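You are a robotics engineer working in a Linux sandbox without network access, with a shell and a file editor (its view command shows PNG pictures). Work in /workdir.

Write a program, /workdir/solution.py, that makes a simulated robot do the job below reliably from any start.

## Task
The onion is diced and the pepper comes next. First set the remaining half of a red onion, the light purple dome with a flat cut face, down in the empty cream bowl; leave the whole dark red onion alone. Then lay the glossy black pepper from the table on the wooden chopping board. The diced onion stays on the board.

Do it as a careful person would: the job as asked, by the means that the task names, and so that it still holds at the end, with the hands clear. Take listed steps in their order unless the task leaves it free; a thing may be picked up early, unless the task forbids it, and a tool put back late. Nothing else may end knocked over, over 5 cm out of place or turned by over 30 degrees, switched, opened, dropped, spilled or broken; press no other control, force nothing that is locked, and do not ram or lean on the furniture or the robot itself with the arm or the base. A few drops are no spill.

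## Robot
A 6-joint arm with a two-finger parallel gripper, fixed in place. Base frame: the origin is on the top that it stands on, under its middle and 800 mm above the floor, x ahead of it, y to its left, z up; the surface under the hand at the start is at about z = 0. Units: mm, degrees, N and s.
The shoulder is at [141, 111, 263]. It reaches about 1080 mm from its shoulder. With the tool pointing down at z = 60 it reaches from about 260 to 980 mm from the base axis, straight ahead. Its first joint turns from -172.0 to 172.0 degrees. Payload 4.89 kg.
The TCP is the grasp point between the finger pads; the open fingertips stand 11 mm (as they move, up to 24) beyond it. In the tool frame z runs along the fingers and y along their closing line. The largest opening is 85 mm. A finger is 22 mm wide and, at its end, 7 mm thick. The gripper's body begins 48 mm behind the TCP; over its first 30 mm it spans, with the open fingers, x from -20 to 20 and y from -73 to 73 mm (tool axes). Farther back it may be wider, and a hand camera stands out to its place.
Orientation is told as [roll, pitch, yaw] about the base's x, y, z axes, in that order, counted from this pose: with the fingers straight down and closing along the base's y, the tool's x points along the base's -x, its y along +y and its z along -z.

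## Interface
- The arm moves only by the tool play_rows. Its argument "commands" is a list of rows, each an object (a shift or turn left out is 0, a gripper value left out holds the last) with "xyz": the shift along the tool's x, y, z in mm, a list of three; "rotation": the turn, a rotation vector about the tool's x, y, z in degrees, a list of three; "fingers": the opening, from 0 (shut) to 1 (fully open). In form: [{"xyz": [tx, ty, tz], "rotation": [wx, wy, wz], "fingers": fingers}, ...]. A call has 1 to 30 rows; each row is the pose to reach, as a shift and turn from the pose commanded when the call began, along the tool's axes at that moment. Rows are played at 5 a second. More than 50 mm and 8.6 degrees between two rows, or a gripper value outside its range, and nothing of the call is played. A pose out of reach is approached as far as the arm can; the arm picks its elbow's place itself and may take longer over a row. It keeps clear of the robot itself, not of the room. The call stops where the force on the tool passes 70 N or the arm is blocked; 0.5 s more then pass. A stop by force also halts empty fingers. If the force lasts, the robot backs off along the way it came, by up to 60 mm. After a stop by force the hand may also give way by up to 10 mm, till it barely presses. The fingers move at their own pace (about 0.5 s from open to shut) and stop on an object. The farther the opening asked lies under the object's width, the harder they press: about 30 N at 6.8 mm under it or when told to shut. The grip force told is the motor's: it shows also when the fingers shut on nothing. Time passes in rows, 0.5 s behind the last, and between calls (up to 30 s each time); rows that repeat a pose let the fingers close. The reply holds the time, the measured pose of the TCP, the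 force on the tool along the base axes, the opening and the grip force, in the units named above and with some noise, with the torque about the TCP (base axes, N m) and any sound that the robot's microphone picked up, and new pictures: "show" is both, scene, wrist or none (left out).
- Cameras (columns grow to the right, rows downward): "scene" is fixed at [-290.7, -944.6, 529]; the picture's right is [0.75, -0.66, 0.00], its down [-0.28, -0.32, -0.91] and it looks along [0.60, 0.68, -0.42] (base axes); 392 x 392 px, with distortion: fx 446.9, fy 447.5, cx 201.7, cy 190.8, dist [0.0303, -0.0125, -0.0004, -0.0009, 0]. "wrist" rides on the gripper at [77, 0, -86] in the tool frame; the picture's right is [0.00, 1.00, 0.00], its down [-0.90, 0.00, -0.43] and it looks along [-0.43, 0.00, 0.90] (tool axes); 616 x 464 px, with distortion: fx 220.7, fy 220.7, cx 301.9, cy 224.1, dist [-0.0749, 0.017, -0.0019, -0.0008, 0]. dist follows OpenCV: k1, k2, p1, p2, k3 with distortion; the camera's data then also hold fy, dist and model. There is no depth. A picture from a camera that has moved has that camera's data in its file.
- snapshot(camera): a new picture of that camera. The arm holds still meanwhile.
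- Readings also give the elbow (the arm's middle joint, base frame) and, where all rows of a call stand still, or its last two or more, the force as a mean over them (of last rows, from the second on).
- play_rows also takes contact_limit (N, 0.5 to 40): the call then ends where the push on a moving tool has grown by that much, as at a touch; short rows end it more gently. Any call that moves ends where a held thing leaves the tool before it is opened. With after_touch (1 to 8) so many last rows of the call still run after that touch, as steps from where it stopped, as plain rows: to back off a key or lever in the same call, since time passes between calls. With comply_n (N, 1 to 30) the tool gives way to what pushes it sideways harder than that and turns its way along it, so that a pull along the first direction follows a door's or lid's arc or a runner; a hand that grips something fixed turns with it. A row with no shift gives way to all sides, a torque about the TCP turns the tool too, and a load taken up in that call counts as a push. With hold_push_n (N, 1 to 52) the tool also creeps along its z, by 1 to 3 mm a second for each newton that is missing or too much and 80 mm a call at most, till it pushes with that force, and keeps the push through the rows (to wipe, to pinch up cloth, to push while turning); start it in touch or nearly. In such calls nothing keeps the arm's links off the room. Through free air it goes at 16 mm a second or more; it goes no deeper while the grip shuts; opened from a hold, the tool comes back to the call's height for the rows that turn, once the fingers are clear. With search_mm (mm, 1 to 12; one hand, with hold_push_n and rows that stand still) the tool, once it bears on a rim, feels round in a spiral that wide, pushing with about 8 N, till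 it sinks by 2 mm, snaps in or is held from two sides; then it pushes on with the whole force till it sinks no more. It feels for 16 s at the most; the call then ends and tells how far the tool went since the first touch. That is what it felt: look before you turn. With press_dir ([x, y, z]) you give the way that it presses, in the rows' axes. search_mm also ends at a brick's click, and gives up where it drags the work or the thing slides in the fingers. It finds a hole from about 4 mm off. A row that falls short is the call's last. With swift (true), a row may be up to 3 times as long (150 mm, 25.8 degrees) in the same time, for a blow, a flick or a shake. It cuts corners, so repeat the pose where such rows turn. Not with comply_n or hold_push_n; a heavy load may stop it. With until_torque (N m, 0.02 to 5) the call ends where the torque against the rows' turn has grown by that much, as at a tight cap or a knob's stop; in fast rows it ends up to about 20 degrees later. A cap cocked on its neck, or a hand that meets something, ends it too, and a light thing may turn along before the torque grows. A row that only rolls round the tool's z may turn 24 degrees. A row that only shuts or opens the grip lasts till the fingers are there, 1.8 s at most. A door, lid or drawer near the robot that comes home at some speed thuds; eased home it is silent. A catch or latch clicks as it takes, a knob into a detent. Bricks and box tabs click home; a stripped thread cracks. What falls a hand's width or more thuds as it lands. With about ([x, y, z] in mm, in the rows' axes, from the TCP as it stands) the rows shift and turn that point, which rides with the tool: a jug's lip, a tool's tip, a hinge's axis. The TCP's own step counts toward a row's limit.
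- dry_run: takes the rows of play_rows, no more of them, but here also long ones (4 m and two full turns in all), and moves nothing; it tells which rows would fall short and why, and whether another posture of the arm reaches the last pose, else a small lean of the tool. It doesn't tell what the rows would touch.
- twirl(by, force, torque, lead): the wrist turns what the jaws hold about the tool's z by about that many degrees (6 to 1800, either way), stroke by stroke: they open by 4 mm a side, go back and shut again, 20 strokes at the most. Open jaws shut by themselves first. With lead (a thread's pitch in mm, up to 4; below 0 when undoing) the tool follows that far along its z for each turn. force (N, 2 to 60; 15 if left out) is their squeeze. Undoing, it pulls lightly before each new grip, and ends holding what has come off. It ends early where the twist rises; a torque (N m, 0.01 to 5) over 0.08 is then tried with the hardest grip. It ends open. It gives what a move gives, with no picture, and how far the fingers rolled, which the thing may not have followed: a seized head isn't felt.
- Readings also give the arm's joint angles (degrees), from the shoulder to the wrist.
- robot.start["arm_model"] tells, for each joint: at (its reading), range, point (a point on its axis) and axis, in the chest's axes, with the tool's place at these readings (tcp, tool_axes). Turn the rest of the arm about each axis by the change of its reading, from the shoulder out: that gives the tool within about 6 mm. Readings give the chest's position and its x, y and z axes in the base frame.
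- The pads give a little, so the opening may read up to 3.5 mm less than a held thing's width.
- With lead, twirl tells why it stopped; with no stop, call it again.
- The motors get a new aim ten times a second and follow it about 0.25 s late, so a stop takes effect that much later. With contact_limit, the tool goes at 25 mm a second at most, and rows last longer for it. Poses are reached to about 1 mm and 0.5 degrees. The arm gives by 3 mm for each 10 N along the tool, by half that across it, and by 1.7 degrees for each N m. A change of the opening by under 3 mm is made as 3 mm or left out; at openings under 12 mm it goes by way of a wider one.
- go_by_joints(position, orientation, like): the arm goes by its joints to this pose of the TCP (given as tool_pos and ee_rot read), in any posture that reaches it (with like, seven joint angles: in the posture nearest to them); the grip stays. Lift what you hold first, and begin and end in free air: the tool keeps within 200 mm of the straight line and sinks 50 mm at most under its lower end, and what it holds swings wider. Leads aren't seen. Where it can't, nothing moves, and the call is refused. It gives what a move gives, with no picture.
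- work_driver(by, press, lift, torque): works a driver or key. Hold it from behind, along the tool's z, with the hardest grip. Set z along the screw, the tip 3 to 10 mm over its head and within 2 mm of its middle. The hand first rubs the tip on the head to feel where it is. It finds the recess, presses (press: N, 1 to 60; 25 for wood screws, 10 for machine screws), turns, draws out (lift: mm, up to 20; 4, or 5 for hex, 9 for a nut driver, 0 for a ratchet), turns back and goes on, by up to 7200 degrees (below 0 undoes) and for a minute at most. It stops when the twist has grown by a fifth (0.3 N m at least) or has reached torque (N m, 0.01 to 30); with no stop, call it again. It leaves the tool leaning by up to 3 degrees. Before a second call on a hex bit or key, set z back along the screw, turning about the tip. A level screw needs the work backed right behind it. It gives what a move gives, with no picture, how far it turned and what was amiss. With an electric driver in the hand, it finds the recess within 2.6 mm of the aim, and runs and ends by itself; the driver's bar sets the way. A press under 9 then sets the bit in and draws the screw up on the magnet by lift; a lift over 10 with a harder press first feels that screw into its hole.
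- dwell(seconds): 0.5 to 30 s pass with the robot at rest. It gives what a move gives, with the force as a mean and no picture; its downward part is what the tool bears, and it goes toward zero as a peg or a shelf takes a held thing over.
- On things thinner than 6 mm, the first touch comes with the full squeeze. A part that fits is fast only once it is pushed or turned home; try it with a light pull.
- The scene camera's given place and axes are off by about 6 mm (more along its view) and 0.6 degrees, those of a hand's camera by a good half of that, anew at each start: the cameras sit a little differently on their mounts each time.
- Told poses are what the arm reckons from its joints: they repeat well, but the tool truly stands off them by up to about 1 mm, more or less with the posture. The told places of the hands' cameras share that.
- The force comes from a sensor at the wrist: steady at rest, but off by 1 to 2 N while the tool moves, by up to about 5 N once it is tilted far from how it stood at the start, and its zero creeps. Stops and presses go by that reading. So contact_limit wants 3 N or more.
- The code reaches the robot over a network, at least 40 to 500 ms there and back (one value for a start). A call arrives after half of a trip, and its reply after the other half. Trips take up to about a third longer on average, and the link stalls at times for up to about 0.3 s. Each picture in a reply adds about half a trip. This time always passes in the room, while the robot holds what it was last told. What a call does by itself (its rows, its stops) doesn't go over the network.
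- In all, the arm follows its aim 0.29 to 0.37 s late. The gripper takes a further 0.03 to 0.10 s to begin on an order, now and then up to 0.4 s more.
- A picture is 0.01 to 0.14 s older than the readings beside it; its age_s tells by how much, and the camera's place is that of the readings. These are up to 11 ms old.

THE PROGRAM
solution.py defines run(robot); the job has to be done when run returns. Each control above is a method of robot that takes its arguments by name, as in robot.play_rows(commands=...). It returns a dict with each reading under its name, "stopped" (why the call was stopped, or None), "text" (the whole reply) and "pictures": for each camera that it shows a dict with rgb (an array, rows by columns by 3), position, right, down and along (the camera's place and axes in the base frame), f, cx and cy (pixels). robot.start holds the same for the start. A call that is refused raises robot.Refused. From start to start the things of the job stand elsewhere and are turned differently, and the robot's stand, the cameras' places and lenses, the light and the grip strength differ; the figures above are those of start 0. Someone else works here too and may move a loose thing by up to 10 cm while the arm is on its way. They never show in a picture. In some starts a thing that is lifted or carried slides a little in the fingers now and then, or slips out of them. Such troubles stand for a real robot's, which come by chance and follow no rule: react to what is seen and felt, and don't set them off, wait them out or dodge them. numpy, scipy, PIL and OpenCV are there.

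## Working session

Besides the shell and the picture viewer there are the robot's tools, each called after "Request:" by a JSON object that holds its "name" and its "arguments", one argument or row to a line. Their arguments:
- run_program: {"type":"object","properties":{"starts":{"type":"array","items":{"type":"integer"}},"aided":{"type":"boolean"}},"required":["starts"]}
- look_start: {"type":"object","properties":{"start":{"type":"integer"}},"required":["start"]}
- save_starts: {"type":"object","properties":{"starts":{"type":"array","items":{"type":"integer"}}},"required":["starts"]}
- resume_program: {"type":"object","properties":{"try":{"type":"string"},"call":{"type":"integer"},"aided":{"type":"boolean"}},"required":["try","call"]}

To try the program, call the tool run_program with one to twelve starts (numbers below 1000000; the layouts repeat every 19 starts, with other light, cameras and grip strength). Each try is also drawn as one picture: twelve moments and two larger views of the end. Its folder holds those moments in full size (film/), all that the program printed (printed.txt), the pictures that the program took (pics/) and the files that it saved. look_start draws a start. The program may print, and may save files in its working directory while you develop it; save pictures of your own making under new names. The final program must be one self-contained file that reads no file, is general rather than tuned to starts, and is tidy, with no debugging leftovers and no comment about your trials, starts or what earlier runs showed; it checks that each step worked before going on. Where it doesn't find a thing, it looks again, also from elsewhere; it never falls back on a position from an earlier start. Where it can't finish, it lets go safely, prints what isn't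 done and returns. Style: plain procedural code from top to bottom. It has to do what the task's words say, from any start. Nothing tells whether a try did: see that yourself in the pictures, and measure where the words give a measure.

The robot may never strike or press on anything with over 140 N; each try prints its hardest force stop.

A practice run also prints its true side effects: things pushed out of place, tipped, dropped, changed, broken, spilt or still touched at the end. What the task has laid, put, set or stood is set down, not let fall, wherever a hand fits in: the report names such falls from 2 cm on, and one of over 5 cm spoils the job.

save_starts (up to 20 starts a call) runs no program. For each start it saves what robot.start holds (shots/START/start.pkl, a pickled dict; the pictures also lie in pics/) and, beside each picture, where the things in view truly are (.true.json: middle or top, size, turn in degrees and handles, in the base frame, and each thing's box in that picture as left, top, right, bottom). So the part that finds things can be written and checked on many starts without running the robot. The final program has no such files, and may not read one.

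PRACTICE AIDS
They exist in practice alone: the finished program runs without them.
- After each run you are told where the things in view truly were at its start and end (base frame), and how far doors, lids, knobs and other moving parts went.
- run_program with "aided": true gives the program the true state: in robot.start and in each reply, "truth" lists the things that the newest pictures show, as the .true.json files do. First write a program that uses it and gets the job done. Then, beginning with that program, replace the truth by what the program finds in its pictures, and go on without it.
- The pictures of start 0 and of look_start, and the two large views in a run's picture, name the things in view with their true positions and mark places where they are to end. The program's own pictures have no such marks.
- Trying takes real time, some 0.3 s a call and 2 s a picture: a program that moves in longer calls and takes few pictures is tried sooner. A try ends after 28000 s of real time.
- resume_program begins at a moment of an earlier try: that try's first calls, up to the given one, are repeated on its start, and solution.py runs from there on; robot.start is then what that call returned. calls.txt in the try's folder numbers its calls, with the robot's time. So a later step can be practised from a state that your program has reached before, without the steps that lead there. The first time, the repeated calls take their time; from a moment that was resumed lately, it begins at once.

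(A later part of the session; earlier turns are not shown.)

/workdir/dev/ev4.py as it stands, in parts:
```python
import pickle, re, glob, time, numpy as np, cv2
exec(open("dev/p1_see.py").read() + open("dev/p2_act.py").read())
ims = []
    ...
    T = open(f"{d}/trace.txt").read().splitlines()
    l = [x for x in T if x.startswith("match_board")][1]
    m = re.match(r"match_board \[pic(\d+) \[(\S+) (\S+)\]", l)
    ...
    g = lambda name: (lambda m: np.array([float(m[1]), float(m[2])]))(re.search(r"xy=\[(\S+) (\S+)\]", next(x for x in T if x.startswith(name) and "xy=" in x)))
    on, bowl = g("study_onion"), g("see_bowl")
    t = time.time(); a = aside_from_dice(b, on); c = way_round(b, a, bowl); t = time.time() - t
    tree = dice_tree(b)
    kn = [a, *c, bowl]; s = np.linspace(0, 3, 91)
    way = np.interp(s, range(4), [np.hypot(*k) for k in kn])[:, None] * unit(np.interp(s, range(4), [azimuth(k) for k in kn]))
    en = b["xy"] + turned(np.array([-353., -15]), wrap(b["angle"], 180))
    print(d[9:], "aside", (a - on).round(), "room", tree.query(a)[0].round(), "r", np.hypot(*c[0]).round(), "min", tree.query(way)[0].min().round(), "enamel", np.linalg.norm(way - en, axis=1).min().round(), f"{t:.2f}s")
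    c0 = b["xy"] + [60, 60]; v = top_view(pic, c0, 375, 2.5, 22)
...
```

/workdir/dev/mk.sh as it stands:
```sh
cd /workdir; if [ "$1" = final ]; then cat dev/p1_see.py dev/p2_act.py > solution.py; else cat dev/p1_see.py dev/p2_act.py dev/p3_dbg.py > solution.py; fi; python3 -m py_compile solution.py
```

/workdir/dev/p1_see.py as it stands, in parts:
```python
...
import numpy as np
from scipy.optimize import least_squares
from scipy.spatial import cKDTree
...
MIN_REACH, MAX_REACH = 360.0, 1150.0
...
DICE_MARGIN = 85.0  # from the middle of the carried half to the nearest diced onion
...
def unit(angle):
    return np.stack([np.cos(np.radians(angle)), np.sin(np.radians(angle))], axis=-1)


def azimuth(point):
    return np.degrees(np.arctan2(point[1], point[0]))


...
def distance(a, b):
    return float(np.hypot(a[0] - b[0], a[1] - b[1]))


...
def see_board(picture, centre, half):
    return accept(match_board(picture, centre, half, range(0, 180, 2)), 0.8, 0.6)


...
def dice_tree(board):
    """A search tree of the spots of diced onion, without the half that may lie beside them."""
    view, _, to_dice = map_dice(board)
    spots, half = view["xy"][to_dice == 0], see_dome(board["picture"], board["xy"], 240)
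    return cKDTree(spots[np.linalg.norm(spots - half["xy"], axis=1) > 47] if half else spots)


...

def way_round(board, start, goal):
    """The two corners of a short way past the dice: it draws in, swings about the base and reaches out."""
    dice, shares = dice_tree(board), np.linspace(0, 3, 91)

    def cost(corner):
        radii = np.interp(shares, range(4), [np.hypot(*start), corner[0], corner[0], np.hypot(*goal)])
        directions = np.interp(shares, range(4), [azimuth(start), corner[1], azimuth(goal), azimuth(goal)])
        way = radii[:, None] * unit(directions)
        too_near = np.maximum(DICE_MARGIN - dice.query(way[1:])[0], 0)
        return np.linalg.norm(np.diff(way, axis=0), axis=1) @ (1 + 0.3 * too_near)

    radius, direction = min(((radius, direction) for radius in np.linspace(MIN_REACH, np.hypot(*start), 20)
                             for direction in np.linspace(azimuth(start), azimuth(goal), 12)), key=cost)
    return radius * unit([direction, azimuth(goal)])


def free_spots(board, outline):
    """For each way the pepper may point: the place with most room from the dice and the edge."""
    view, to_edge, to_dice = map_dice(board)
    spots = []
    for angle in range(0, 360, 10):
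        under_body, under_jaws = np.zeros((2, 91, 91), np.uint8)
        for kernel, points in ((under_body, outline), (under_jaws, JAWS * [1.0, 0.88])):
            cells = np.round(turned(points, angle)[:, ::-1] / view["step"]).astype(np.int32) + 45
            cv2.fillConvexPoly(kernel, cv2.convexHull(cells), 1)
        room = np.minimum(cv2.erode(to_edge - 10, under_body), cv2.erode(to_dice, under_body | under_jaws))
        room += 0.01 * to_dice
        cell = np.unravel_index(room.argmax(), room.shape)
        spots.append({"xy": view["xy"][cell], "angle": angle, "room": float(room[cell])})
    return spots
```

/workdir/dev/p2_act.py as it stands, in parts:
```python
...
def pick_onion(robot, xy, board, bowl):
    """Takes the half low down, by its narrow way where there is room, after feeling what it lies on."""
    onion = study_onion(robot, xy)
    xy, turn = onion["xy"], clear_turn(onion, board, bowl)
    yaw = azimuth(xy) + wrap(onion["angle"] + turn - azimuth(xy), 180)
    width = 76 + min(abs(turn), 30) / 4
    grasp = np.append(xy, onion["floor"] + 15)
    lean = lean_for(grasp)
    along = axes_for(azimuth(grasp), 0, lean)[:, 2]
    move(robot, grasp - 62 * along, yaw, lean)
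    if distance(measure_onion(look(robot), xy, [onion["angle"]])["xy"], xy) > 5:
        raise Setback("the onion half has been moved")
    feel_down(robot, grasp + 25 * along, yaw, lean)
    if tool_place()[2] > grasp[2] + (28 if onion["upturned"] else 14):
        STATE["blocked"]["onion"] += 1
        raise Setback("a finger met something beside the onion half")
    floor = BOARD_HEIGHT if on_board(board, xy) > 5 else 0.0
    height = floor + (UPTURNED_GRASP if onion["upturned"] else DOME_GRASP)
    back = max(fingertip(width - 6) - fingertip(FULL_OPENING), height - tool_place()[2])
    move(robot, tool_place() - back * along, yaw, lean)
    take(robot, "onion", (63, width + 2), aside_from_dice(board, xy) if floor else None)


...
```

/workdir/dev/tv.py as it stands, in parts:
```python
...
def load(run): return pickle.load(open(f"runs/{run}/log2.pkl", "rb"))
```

```bash
cd /workdir && sed -i 's/tree.query(a)\[0\].round()/round(tree.query(a)[0])/' dev/ev4.py && python3 dev/ev4.py
```

```text
start60 aside [-44.  -8.] room 84 r 439.0 min 72.0 enamel 162.0 0.17s
start61 aside [-47. -17.] room 85 r 440.0 min 83.0 enamel 154.0 0.17s
start62 aside [-48. -28.] room 88 r 501.0 min 87.0 enamel 142.0 0.15s
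start63 aside [-49.  -9.] room 88 r 508.0 min 88.0 enamel 157.0 0.17s
start64 aside [-47. -17.] room 88 r 468.0 min 84.0 enamel 158.0 0.16s
start65 aside [-47. -17.] room 87 r 360.0 min 84.0 enamel 149.0 0.15s
start66 aside [-44.  -8.] room 87 r 478.0 min 87.0 enamel 154.0 0.15s
start67 aside [-19. -52.] room 87 r 468.0 min 79.0 enamel 152.0 0.16s
start68 aside [-42. -15.] room 84 r 499.0 min 84.0 enamel 148.0 0.17s
start69 aside [-44.  -8.] room 87 r 360.0 min 81.0 enamel 150.0 0.16s
start70 aside [-19. -16.] room 86 r 580.0 min 86.0 enamel 191.0 0.16s
start71 aside [-44.  -8.] room 85 r 398.0 min 66.0 enamel 166.0 0.16s
start72 aside [-44.  -8.] room 84 r 439.0 min 49.0 enamel 161.0 0.17sTraceback (most recent call last):
  File "/workdir/dev/ev4.py", line 9, in <module>
    pic = L[int(m[1])]["pic"]; b = dict(see_board(pic, np.array([float(m[2]), float(m[3])]), 180), picture=pic)
                                   ~~~~^^^^^^^^^^^^^^^^^^^^^^^^^^^^^^^^^^^^^^^^^^^^^^^^^^^^^^^^^^^^^^^^^^^^^^^^
TypeError: 'NoneType' object is not iterable
```

View /workdir/dev/o.png

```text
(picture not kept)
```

```bash
cd /workdir && python3 - <<'EOF'
s = open("dev/ev4.py").read()
s = s.replace('l = [x for x in T if x.startswith("match_board")][1]', 'l = [x for x in T[:next(i for i, y in enumerate(T) if y.startswith("see_bowl"))] if x.startswith("match_board")][-1]')
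open("dev/ev4.py", "w").write(s)
EOF
python3 dev/ev4.py | tail -3
```

```text
start73 aside [-47. -17.] room 87 r 480.0 min 87.0 enamel 148.0 0.16s
start74 aside [-47. -17.] room 86 r 431.0 min 73.0 enamel 166.0 0.15s
start124 aside [-32. -38.] room 88 r 462.0 min 85.0 enamel 163.0 0.16s
```

View /workdir/dev/o.png

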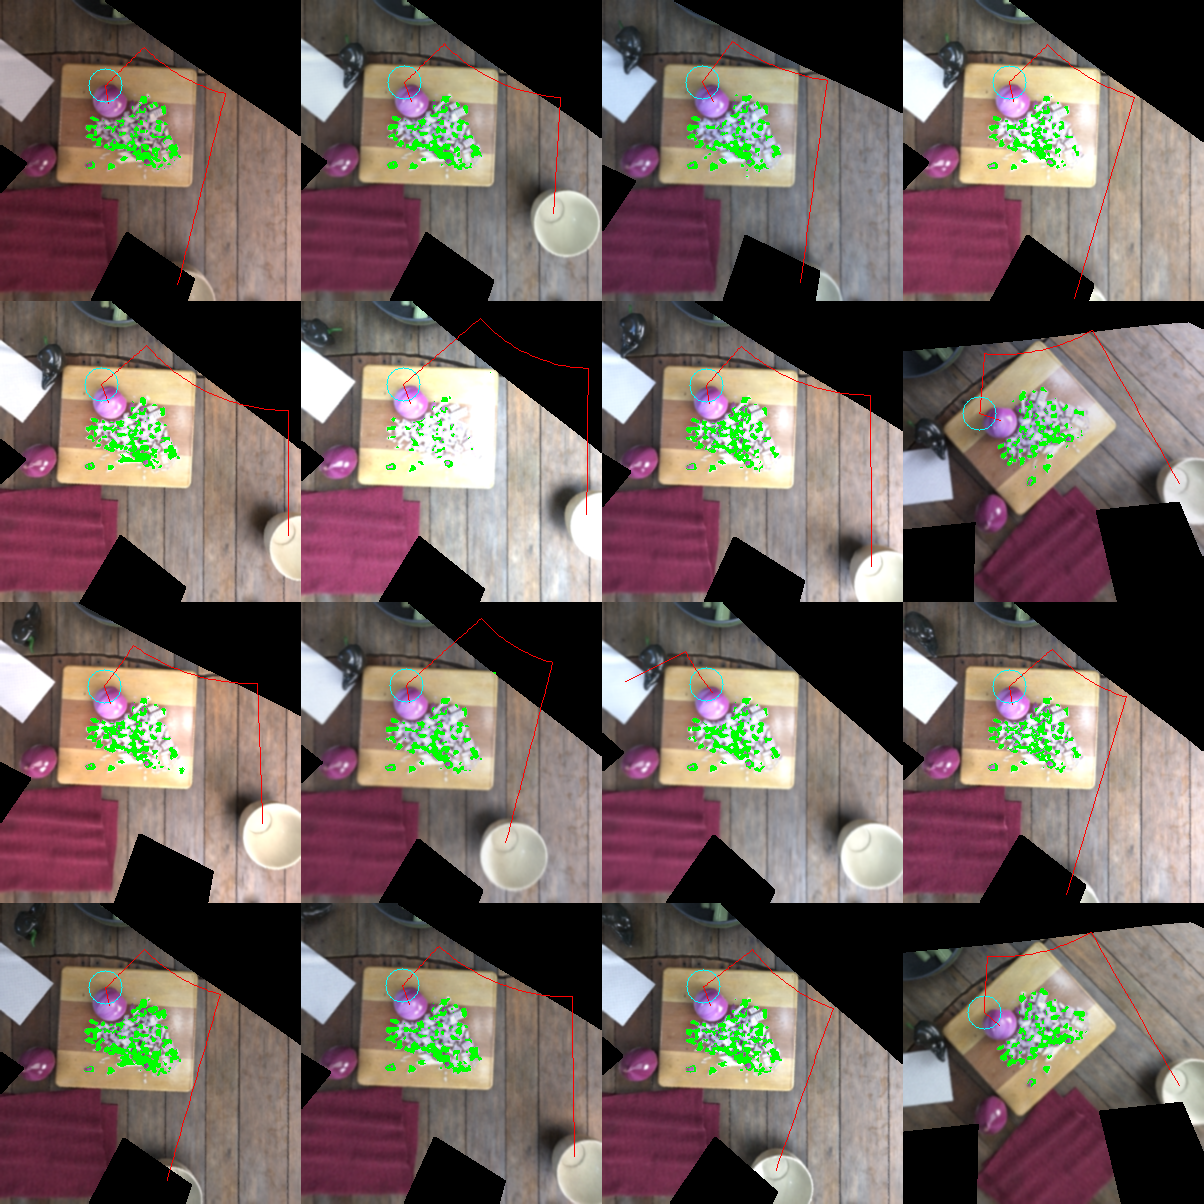

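```bash
cd /workdir && python3 - <<'EOF'
p1 = open("dev/p1_see.py").read()
a = p1.index("def way_round("); b = p1.index("def free_spots(")
p1 = p1[:a] + '''def way_round(board, start, goal):
    """The two corners of a short way from start to goal that passes the dice on the robot's side."""
    dice, shares = dice_tree(board), np.linspace(0, 3, 91)

    def cost(corners):
        knots = np.vstack([start, corners.reshape(2, 2), goal]).T
        radii = np.interp(shares, range(4), np.hypot(*knots))
        way = radii[:, None] * unit(np.interp(shares, range(4), azimuth(knots)))
        too_near = np.maximum(DICE_MARGIN - dice.query(way)[0], 0) + np.maximum(MIN_REACH - radii, 0)
        return np.linalg.norm(np.diff(way, axis=0), axis=1) @ (1 + 0.3 * too_near[1:])

    close_in = MIN_REACH * unit([azimuth(start), azimuth(goal)]).ravel()
    simplex = np.vstack([close_in, close_in + 60 * np.eye(4)])
    return minimize(cost, close_in, method="Nelder-Mead", options={"initial_simplex": simplex}).x.reshape(2, 2)


''' + p1[b:]
p1 = p1.replace("from scipy.optimize import least_squares", "from scipy.optimize import least_squares, minimize")
open("dev/p1_see.py", "w").write(p1)
s = open("dev/ev4.py").read()
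s = s.replace('on, bowl = g("study_onion"), g("see_bowl")', 'on = g("study_onion"); T = T[::-1]; bowl = g("see_bowl")')
s = s.replace('f"{t:.2f}s")', 'f"{t:.2f}s", "retake", [round(distance(q, bowl)) for q in way_round(b, bowl + [8, -5], bowl)], "from table", way_round(b, np.array([420., -60]), bowl).round().tolist())')
open("dev/ev4.py", "w").write(s)
EOF
python3 dev/ev4.py
```

```text
start60 aside [-44.  -8.] room 84 r 436.0 min 84.0 enamel 158.0 0.19s retake [6, 3] from table [[531.0, -98.0], [685.0, -150.0]]
start61 aside [-47. -17.] room 85 r 467.0 min 84.0 enamel 160.0 0.17s retake [6, 3] from table [[499.0, -55.0], [599.0, -49.0]]
start62 aside [-48. -28.] room 88 r 493.0 min 85.0 enamel 142.0 0.17s retake [6, 3] from table [[547.0, -74.0], [730.0, -94.0]]
start63 aside [-49.  -9.] room 88 r 501.0 min 85.0 enamel 161.0 0.22s retake [6, 3] from table [[543.0, -110.0], [722.0, -183.0]]
start64 aside [-47. -17.] room 88 r 500.0 min 85.0 enamel 170.0 0.18s retake [5, 3] from table [[510.0, -45.0], [627.0, -26.0]]
start65 aside [-47. -17.] room 87 r 362.0 min 84.0 enamel 147.0 0.19s retake [6, 3] from table [[500.0, -47.0], [600.0, -31.0]]
start66 aside [-44.  -8.] room 87 r 486.0 min 85.0 enamel 167.0 0.18s retake [6, 3] from table [[533.0, -45.0], [688.0, -24.0]]
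start67 aside [-19. -52.] room 87 r 486.0 min 84.0 enamel 143.0 0.17s retake [6, 3] from table [[464.0, 134.0], [545.0, 272.0]]
start68 aside [-42. -15.] room 84 r 523.0 min 84.0 enamel 168.0 0.21s retake [7, 4] from table [[523.0, -37.0], [660.0, -7.0]]
start69 aside [-44.  -8.] room 87 r 360.0 min 81.0 enamel 153.0 0.17s retake [7, 4] from table [[511.0, -96.0], [631.0, -144.0]]
start70 aside [-19. -16.] room 86 r 456.0 min 84.0 enamel 161.0 0.22s retake [5, 2] from table [[503.0, -63.0], [608.0, -68.0]]
start71 aside [-44.  -8.] room 85 r 408.0 min 85.0 enamel 159.0 0.19s retake [6, 2] from table [[533.0, -101.0], [691.0, -159.0]]
start72 aside [-44.  -8.] room 84 r 434.0 min 84.0 enamel 157.0 0.19s retake [6, 3] from table [[526.0, -103.0], [690.0, -171.0]]
start73 aside [-47. -17.] room 87 r 490.0 min 85.0 enamel 162.0 0.18s retake [6, 3] from table [[529.0, -43.0], [676.0, -19.0]]
start74 aside [-47. -17.] room 86 r 454.0 min 84.0 enamel 138.0 0.21s retake [6, 3] from table [[516.0, -100.0], [644.0, -154.0]]
start124 aside [-32. -38.] room 88 r 468.0 min 85.0 enamel 165.0 0.23s retake [6, 3] from table [[457.0, 133.0], [511.0, 256.0]]
```

View /workdir/dev/o.png

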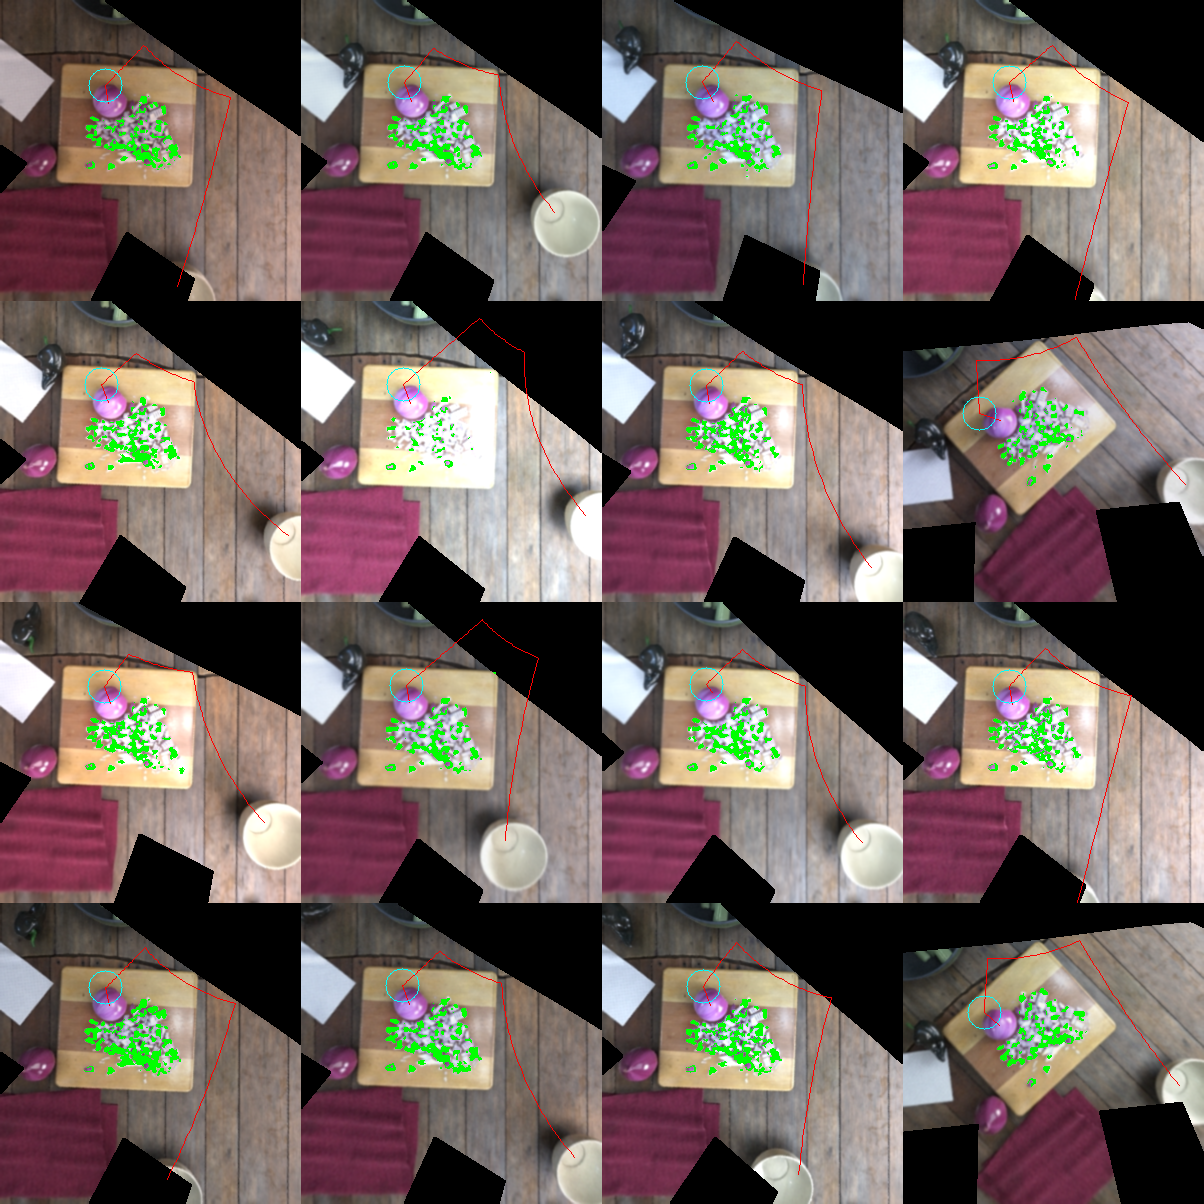

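```bash
cd /workdir && python3 - <<'EOF'
p1 = open("dev/p1_see.py").read()
a = p1.index("def way_round("); b = p1.index("def free_spots(")
p1 = p1[:a] + '''def way_round(board, start, goal):
    """The three corners of a short way from start to goal that passes the dice on the robot's side."""
    dice, shares = dice_tree(board), np.linspace(0, 4, 101)

    def cost(corners):
        knots = np.vstack([start, corners.reshape(3, 2), goal]).T
        radii = np.interp(shares, range(5), np.hypot(*knots))
        way = radii[:, None] * unit(np.interp(shares, range(5), azimuth(knots)))
        too_near = np.maximum(DICE_MARGIN - dice.query(way)[0], 0) + np.maximum(MIN_REACH - radii, 0)
        return np.linalg.norm(np.diff(way, axis=0), axis=1) @ (1 + 0.01 * too_near[1:] ** 2)

    close_in = MIN_REACH * unit(np.linspace(azimuth(start), azimuth(goal), 3))
    return minimize(cost, close_in.ravel(), method="SLSQP", options={"maxiter": 200}).x.reshape(3, 2)


''' + p1[b:]
open("dev/p1_see.py", "w").write(p1)
s = open("dev/ev4.py").read()
s = s.replace("s = np.linspace(0, 3, 91)", "s = np.linspace(0, 4, 161)").replace("range(4), [", "range(5), [")
s = s.replace('"from table", way_round(b, np.array([420., -60]), bowl).round().tolist())', '(c - b["xy"]).round().astype(int).tolist(), [round(distance(q, bowl)) for q in way_round(b, np.array([420., -60]), bowl)])')
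open("dev/ev4.py", "w").write(s)
EOF
python3 dev/ev4.py
```

```text
start60 aside [-44.  -8.] room 84 r 457.0 min 82.0 enamel 174.0 0.20s retake [8, 8, 1] [[-183, 33], [-119, 171], [61, 225]] [423, 286, 195]
start61 aside [-47. -17.] room 85 r 509.0 min 83.0 enamel 195.0 0.19s retake [5, 5, 4] [[-159, -7], [-164, 81], [-104, 179]] [249, 179, 100]
start62 aside [-48. -28.] room 88 r 543.0 min 83.0 enamel 181.0 0.18s retake [9, 9, 1] [[-172, -7], [-159, 126], [-33, 225]] [492, 477, 477]
start63 aside [-49.  -9.] room 88 r 523.0 min 82.0 enamel 176.0 0.20s retake [8, 7, 4] [[-184, 44], [-110, 174], [62, 212]] [506, 355, 242]
start64 aside [-47. -17.] room 88 r 514.0 min 82.0 enamel 184.0 0.18s retake [5, 5, 4] [[-171, 19], [-139, 133], [-32, 224]] [261, 261, 177]
start65 aside [-47. -17.] room 87 r 451.0 min 83.0 enamel 159.0 0.17s retake [5, 5, 4] [[-211, 67], [-229, 178], [-181, 242]] [230, 230, 129]
start66 aside [-44.  -8.] room 87 r 527.0 min 83.0 enamel 194.0 0.18s retake [5, 5, 4] [[-160, 7], [-162, 85], [-91, 184]] [416, 340, 181]
start67 aside [-19. -52.] room 87 r 520.0 min 82.0 enamel 172.0 0.17s retake [8, 4, 2] [[-133, -123], [-204, 4], [-156, 160]] [534, 455, 319]
start68 aside [-42. -15.] room 84 r 556.0 min 83.0 enamel 198.0 0.19s retake [5, 5, 4] [[-155, -8], [-165, 78], [-104, 172]] [348, 348, 201]
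start69 aside [-44.  -8.] room 87 r 445.0 min 80.0 enamel 162.0 0.17s retake [7, 6, 4] [[-212, 76], [-231, 184], [-174, 274]] [334, 256, 137]
start70 aside [-19. -16.] room 86 r 499.0 min 83.0 enamel 191.0 0.21s retake [5, 5, 5] [[-163, 7], [-161, 99], [-84, 193]] [206, 183, 170]
start71 aside [-44.  -8.] room 85 r 418.0 min 82.0 enamel 171.0 0.18s retake [6, 3, 1] [[-187, 39], [-115, 172], [59, 217]] [414, 414, 246]
start72 aside [-44.  -8.] room 84 r 454.0 min 82.0 enamel 173.0 0.20s retake [7, 5, 2] [[-185, 37], [-118, 173], [73, 227]] [429, 320, 184]
start73 aside [-47. -17.] room 87 r 537.0 min 83.0 enamel 194.0 0.21s retake [5, 5, 5] [[-160, -2], [-166, 80], [-99, 185]] [404, 404, 376]
start74 aside [-47. -17.] room 86 r 484.0 min 81.0 enamel 170.0 0.20s retake [8, 6, 5] [[-184, 7], [-139, 154], [21, 230]] [360, 267, 150]
start124 aside [-32. -38.] room 88 r 487.0 min 82.0 enamel 178.0 0.20s retake [7, 4, 2] [[-158, -100], [-199, 44], [-113, 193]] [517, 444, 309]
```

```bash
cd /workdir && cat > dev/ev5.py <<'EOF'
import pickle, re, glob, numpy as np, cv2
exec(open("dev/p1_see.py").read() + open("dev/p2_act.py").read())
rng = np.random.default_rng(0); _tree = dice_tree; worst = []
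for d in sorted(glob.glob("runs/019_*"))[:8:1]:
    L = pickle.load(open(f"{d}/log2.pkl", "rb")); T = open(f"{d}/trace.txt").read().splitlines()
    l = [x for x in T[:next(i for i, y in enumerate(T) if y.startswith("see_bowl"))] if x.startswith("match_board")][-1]
    m = re.match(r"match_board \[pic(\d+) \[(\S+) (\S+)\]", l)
    pic = L[int(m[1])]["pic"]; b = dict(see_board(pic, np.array([float(m[2]), float(m[3])]), 180), picture=pic)
    tree = _tree(b); dice_tree = lambda board: tree
    for k in range(150):
        a0 = azimuth(b["xy"])
        start = rng.uniform(330, 1000) * unit(a0 + rng.uniform(-25, 45)); goal = rng.uniform(650, 1080) * unit(a0 + rng.uniform(12, 45))
        if k % 10 == 0: start = goal + rng.normal(0, 3, 2) * (k % 20 == 0)
        c = way_round(b, start, goal); kn = np.vstack([start, c, goal])
        length = np.linalg.norm(np.diff(kn, axis=0), axis=1).sum()
        worst.append([np.hypot(*c.T).min() - min(MIN_REACH, np.hypot(*start)), np.hypot(*c.T).max() - max(np.hypot(*start), np.hypot(*goal)), length - distance(start, goal), tree.query(start)[0], *start, *goal])
w = np.array(worst); np.set_printoptions(suppress=True, precision=0)
print(np.isfinite(w[:, :3]).all(), w[:, 0].min(), w[:, 1].max(), np.percentile(w[:, 2], [50, 90, 99, 100]))
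print(w[np.argsort(-w[:, 2])[:4]]); print(w[np.argsort(-w[:, 1])[:3]])
EOF
python3 dev/ev5.py; sh dev/mk.sh; awk 'length>120' dev/p1_see.py dev/p2_act.py
```

```text
True -14.467976334488469 200.92807278717612 [   0.  488. 1012. 1721.]
[[  48.  143. 1721.    9.  697. -359.  709. -169.]
 [  77. -111. 1681.    1.  784.   87.  938.  318.]
 [  -1. -199. 1486.    2.  545. -442.  802. -281.]
 [  -0. -706. 1412.  545.  764.  743.  764.  743.]]
[[ 401.  201.  372.    1.  586. -294.  725. -233.]
 [ 427.  166.  226.    4.  605. -315.  745.   25.]
 [  48.  143. 1721.    9.  697. -359.  709. -169.]]
```

Request:
{"name": "resume_program", "arguments": {
  "try": "030_start121",
  "call": 2
}}

```text
start 121: the program ran to its end; ended at 216 s after 124 calls; force stops 0; side effects: none; picture: runs/031_start121/film.png
truly, at the start (base frame, mm): onion half middle [448.0, -450.0, 38.0], turned 131.0 degrees; cereal bowl middle [780.0, 0.0, 34.0], turned -33.0 degrees; poblano pepper middle [348.0, -591.0, 26.0], turned -179.0 degrees; chopping board top [509.0, -406.0, 18.0], turned 180.0 degrees; onion piece middle [512.0, -315.0, 30.0], turned -177.0 degrees; onion piece middle [517.0, -330.0, 33.0], turned 179.0 degrees; onion piece middle [525.0, -321.0, 29.0], turned -179.0 degrees; onion piece middle [542.0, -296.0, 23.0], turned 180.0 degrees; onion piece middle [507.0, -337.0, 32.0], turned -172.0 degrees; onion piece middle [489.0, -340.0, 32.0], turned 179.0 degrees; onion piece middle [469.0, -313.0, 23.0], turned 180.0 degrees; onion piece middle [546.0, -299.0, 23.0], turned 180.0 degrees; onion piece middle [536.0, -331.0, 30.0], turned -179.0 degrees; onion piece middle [523.0, -337.0, 30.0], turned -171.0 degrees; onion piece middle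 [472.0, -317.0, 23.0], turned 180.0 degrees; onion piece middle [549.0, -304.0, 23.0], turned 180.0 degrees
truly, at the end (base frame, mm): onion half middle [781.0, 0.0, 37.0], turned 90.0 degrees; cereal bowl middle [780.0, 0.0, 34.0], turned -33.0 degrees; poblano pepper middle [417.0, -471.0, 43.0], turned 95.0 degrees; chopping board top [509.0, -406.0, 18.0], turned 180.0 degrees; onion piece middle [503.0, -471.0, 28.0], turned 179.0 degrees; onion piece middle [503.0, -447.0, 29.0], turned -180.0 degrees; onion piece middle [493.0, -487.0, 21.0], turned 180.0 degrees; onion piece middle [518.0, -473.0, 29.0], turned 178.0 degrees; onion piece middle [514.0, -451.0, 31.0], turned 157.0 degrees; onion piece middle [502.0, -452.0, 27.0], turned -180.0 degrees; onion piece middle [496.0, -467.0, 21.0], turned 180.0 degrees; onion piece middle [508.0, -435.0, 31.0], turned 180.0 degrees; onion piece middle [510.0, -479.0, 22.0], turned 180.0 degrees; onion piece middle [499.0, -462.0, 21.0], turned 180.0 degrees; onion piece middle [517.0, -461.0, 27.0], turned 178.0 degrees; onion piece middle [495.0, -423.0, 31.0], turned 179.0 degrees
truly, parts that move: kitchen scale tare button slides from 0 (shut) to 2 (open) mm: -0 at the start, -0 to -0 on the way, -0 at the end
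Looking again: the onion slipped out of the fingers.
Done: the onion half is in the bowl and the pepper lies on the board.
```

```bash
cd /workdir && python3 - <<'EOF'
p1 = open("dev/p1_see.py").read()
a = p1.index("def way_round("); b = p1.index("def free_spots(")
p1 = p1[:a] + '''def way_round(board, start, goal):
    """The three corners of a short way from start to goal that passes the dice on the robot's side."""
    dice, shares = dice_tree(board), np.linspace(0, 4, 101)
    radii, directions = [np.hypot(*start), np.hypot(*goal)], [azimuth(start), azimuth(goal)]

    def cost(corners):
        radius = np.interp(shares, range(5), [radii[0], *corners[:3], radii[1]])
        way = radius[:, None] * unit(np.interp(shares, range(5), [directions[0], *corners[3:], directions[1]]))
        too_near = np.maximum(DICE_MARGIN - dice.query(way[1:])[0], 0)
        return np.linalg.norm(np.diff(way, axis=0), axis=1) @ (1 + 0.01 * too_near ** 2)

    close_in = np.append(np.full(3, MIN_REACH), np.linspace(*directions, 3))
    bounds = 3 * [(MIN_REACH, max(MIN_REACH, *radii))] + 3 * [(min(directions) - 10, max(directions) + 10)]
    corners = minimize(cost, close_in, method="SLSQP", bounds=bounds).x
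    return corners[:3, None] * unit(corners[3:])


''' + p1[b:]
open("dev/p1_see.py", "w").write(p1)
EOF
python3 dev/ev5.py; python3 dev/ev4.py | cut -c1-150; grep -n "set_opening \[8[0-9].*g0\|RAISED\|see_onion.*450" runs/031_start121/trace.txt | cut -c1-150 | head
```

```text
True -5.684341886080802e-14 1.1368683772161603e-13 [   0.  455.  870. 1185.]
[[  40. -411. 1185.  243.  856. -494.  933. -387.]
 [   0. -588. 1092.  116.  712. -567.  989. -404.]
 [  66. -331. 1034.  186.  728. -604.  940. -343.]
 [   0. -329. 1013.  187.  879.  265.  861.  418.]]
[[ 344.    0.    0.  114.  684. -163.  684. -163.]
 [ 515.    0.   52.   23.  613. -396.  873. -118.]
 [ 262.    0.   68.  120.  447. -139.  619. -217.]]
start60 aside [-44.  -8.] room 84 r 457.0 min 82.0 enamel 174.0 0.18s retake [8, 4, 1] [[-183, 33], [-119, 171], [61, 225]] [348, 316, 284]
start61 aside [-47. -17.] room 85 r 509.0 min 83.0 enamel 195.0 0.18s retake [8, 5, 1] [[-159, -7], [-164, 81], [-104, 179]] [248, 174, 100]
start62 aside [-48. -28.] room 88 r 543.0 min 83.0 enamel 181.0 0.16s retake [7, 1, 1] [[-172, -7], [-159, 126], [-33, 225]] [396, 362, 348]
start63 aside [-49.  -9.] room 88 r 523.0 min 82.0 enamel 176.0 0.19s retake [8, 7, 3] [[-184, 44], [-110, 174], [62, 212]] [523, 394, 231]
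start64 aside [-47. -17.] room 88 r 538.0 min 83.0 enamel 196.0 0.18s retake [9, 4, 2] [[-157, -1], [-160, 73], [-105, 170]] [362, 271, 153]
start65 aside [-47. -17.] room 87 r 451.0 min 83.0 enamel 159.0 0.16s retake [7, 6, 2] [[-210, 67], [-230, 178], [-181, 242]] [219, 175, 120]
start66 aside [-44.  -8.] room 87 r 527.0 min 83.0 enamel 194.0 0.17s retake [6, 5, 5] [[-160, 7], [-162, 85], [-91, 184]] [411, 307, 174]
start67 aside [-19. -52.] room 87 r 520.0 min 82.0 enamel 172.0 0.16s retake [7, 4, 1] [[-133, -123], [-204, 4], [-156, 160]] [534, 455, 319]
start68 aside [-42. -15.] room 84 r 556.0 min 83.0 enamel 198.0 0.17s retake [9, 6, 1] [[-155, -8], [-165, 78], [-104, 172]] [435, 435, 428]
start69 aside [-44.  -8.] room 87 r 360.0 min 81.0 enamel 165.0 0.15s retake [7, 4, 2] [[-262, 146], [-191, 242], [-128, 263]] [328, 279, 143]
start70 aside [-19. -16.] room 86 r 499.0 min 83.0 enamel 191.0 0.17s retake [9, 4, 1] [[-163, 7], [-161, 99], [-84, 193]] [198, 198, 185]
start71 aside [-44.  -8.] room 85 r 418.0 min 82.0 enamel 171.0 0.17s retake [7, 6, 2] [[-187, 39], [-115, 172], [59, 217]] [499, 341, 229]
start72 aside [-44.  -8.] room 84 r 454.0 min 82.0 enamel 173.0 0.18s retake [6, 4, 3] [[-185, 37], [-118, 173], [73, 227]] [414, 372, 309]
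start73 aside [-47. -17.] room 87 r 537.0 min 83.0 enamel 194.0 0.17s retake [7, 2, 1] [[-160, -2], [-166, 80], [-99, 185]] [388, 291, 163]
start74 aside [-47. -17.] room 86 r 484.0 min 81.0 enamel 170.0 0.16s retake [6, 5, 4] [[-184, 7], [-139, 154], [21, 230]] [424, 324, 181]
start124 aside [-32. -38.] room 88 r 487.0 min 82.0 enamel 178.0 0.17s retake [6, 5, 4] [[-158, -100], [-199, 44], [-113, 193]] [515, 444, 309]
7:see_onion [pic6 [506.8 -406.5] 450] -> {xy=[446.8 -442.5] angle=0 fit=1.07 share=1.00 upturned=False} 
19:see_onion [pic12 [448.3 -448.8] 160] -> {xy=[450.3 -443.8] angle=0 fit=1.05 share=1.00 upturned=False} 
22:set_opening [81.0] -> None | t63 [448.1 -449.1 36.1] w81.2 g0.1 F[0.10 0.30 -0.20]
27:take [onion [63 83.0] [399.1 -457.5]] RAISED the onion slipped out of the fingers
28:set_opening [82.6] -> None | t74 [399.7 -458.1 135.2] w82.9 g0.0 F[-0.20 -0.20 0.20]
29:set_opening [85.0] -> None | t77 [399.5 -458.3 155.1] w82.9 g0.1 F[0.20 -0.10 0.00]
33:see_onion [pic15 [399.5 -458.3] 450] -> {xy=[402.5 -458.3] angle=0 fit=1.10 share=1.00 upturned=False} 
59:set_opening [85.0] -> None | t144 [781.2 1.60 135.0] w85.3 g0.0 F[-0.20 -0.10 0.20]
83:set_opening [85.0] -> None | t204 [414.6 -452.7 135.1] w84.7 g0.0 F[-0.10 0.20 -0.10]
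89:set_opening [85.0] -> None | t216 [450.7 -494.8 214.1] w84.7 g0.1 F[0.00 0.00 -0.10]
```

```bash
cd /workdir && python3 - <<'EOF'
p2 = open("dev/p2_act.py").read()
old = '''    """Takes the half low down, by its narrow way where there is room, after feeling what it lies on."""
'''
new = '''    """Takes the half low down, after feeling what it lies on, and draws it away from the dice before lifting it."""
'''
assert old in p2; p2 = p2.replace(old, new)
open("dev/p2_act.py", "w").write(p2)
EOF
sh dev/mk.sh final; awk 'length>120' solution.py; python3 -m pyflakes solution.py 2>&1 | head; diff dev/final_v22.py solution.py | grep -c '^[<>]'
```

```text
python3.13: No module named pyflakes
76
```

Request:
{"name": "resume_program", "arguments": {
  "try": "023_start118",
  "call": 2
}}

```text
start 118: the program ran to its end; ended at 287 s after 173 calls; force stops 0; side effects: none; picture: runs/032_start118/film.png
truly, at the start (base frame, mm): onion half middle [448.0, -399.0, 38.0], turned 131.0 degrees; cereal bowl middle [728.0, -40.0, 34.0], turned -164.0 degrees; poblano pepper middle [349.0, -541.0, 26.0], turned -179.0 degrees; chopping board top [509.0, -356.0, 18.0], turned -180.0 degrees; onion piece middle [489.0, -290.0, 32.0], turned 179.0 degrees; onion piece middle [517.0, -279.0, 33.0], turned 179.0 degrees; onion piece middle [506.0, -310.0, 36.0], turned 178.0 degrees; onion piece middle [507.0, -286.0, 32.0], turned -172.0 degrees; onion piece middle [513.0, -265.0, 30.0], turned -177.0 degrees; onion piece middle [524.0, -309.0, 36.0], turned 178.0 degrees; onion piece middle [518.0, -330.0, 38.0], turned -179.0 degrees; onion piece middle [523.0, -287.0, 30.0], turned -171.0 degrees; onion piece middle [525.0, -271.0, 29.0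], turned -179.0 degrees; onion piece middle [485.0, -327.0, 35.0], turned -174.0 degrees; onion piece middle [482.0, -311.0, 30.0], turned -175.0 degrees; onion piece middle [537.0, -281.0, 30.0], turned -179.0 degrees
truly, at the end (base frame, mm): onion half middle [728.0, -41.0, 37.0], turned 87.0 degrees; cereal bowl middle [728.0, -40.0, 34.0], turned -164.0 degrees; poblano pepper middle [421.0, -417.0, 43.0], turned 94.0 degrees; chopping board top [509.0, -356.0, 18.0], turned -180.0 degrees; onion piece middle [503.0, -421.0, 28.0], turned 179.0 degrees; onion piece middle [503.0, -397.0, 29.0], turned -179.0 degrees; onion piece middle [519.0, -423.0, 29.0], turned 178.0 degrees; onion piece middle [493.0, -436.0, 21.0], turned -180.0 degrees; onion piece middle [514.0, -401.0, 31.0], turned 156.0 degrees; onion piece middle [502.0, -402.0, 27.0], turned -180.0 degrees; onion piece middle [497.0, -417.0, 21.0], turned 180.0 degrees; onion piece middle [508.0, -384.0, 31.0], turned 179.0 degrees; onion piece middle [510.0, -429.0, 22.0], turned 180.0 degrees; onion piece middle [517.0, -411.0, 27.0], turned 177.0 degrees; onion piece middle [499.0, -412.0, 21.0], turned 180.0 degrees; onion piece middle [495.0, -373.0, 31.0], turned 179.0 degrees
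Looking again: the onion slipped out of the fingers.
Looking again: the onion slipped out of the fingers.
Looking again: the onion slipped out of the fingers.
Done: the onion half is in the bowl and the pepper lies on the board.
```

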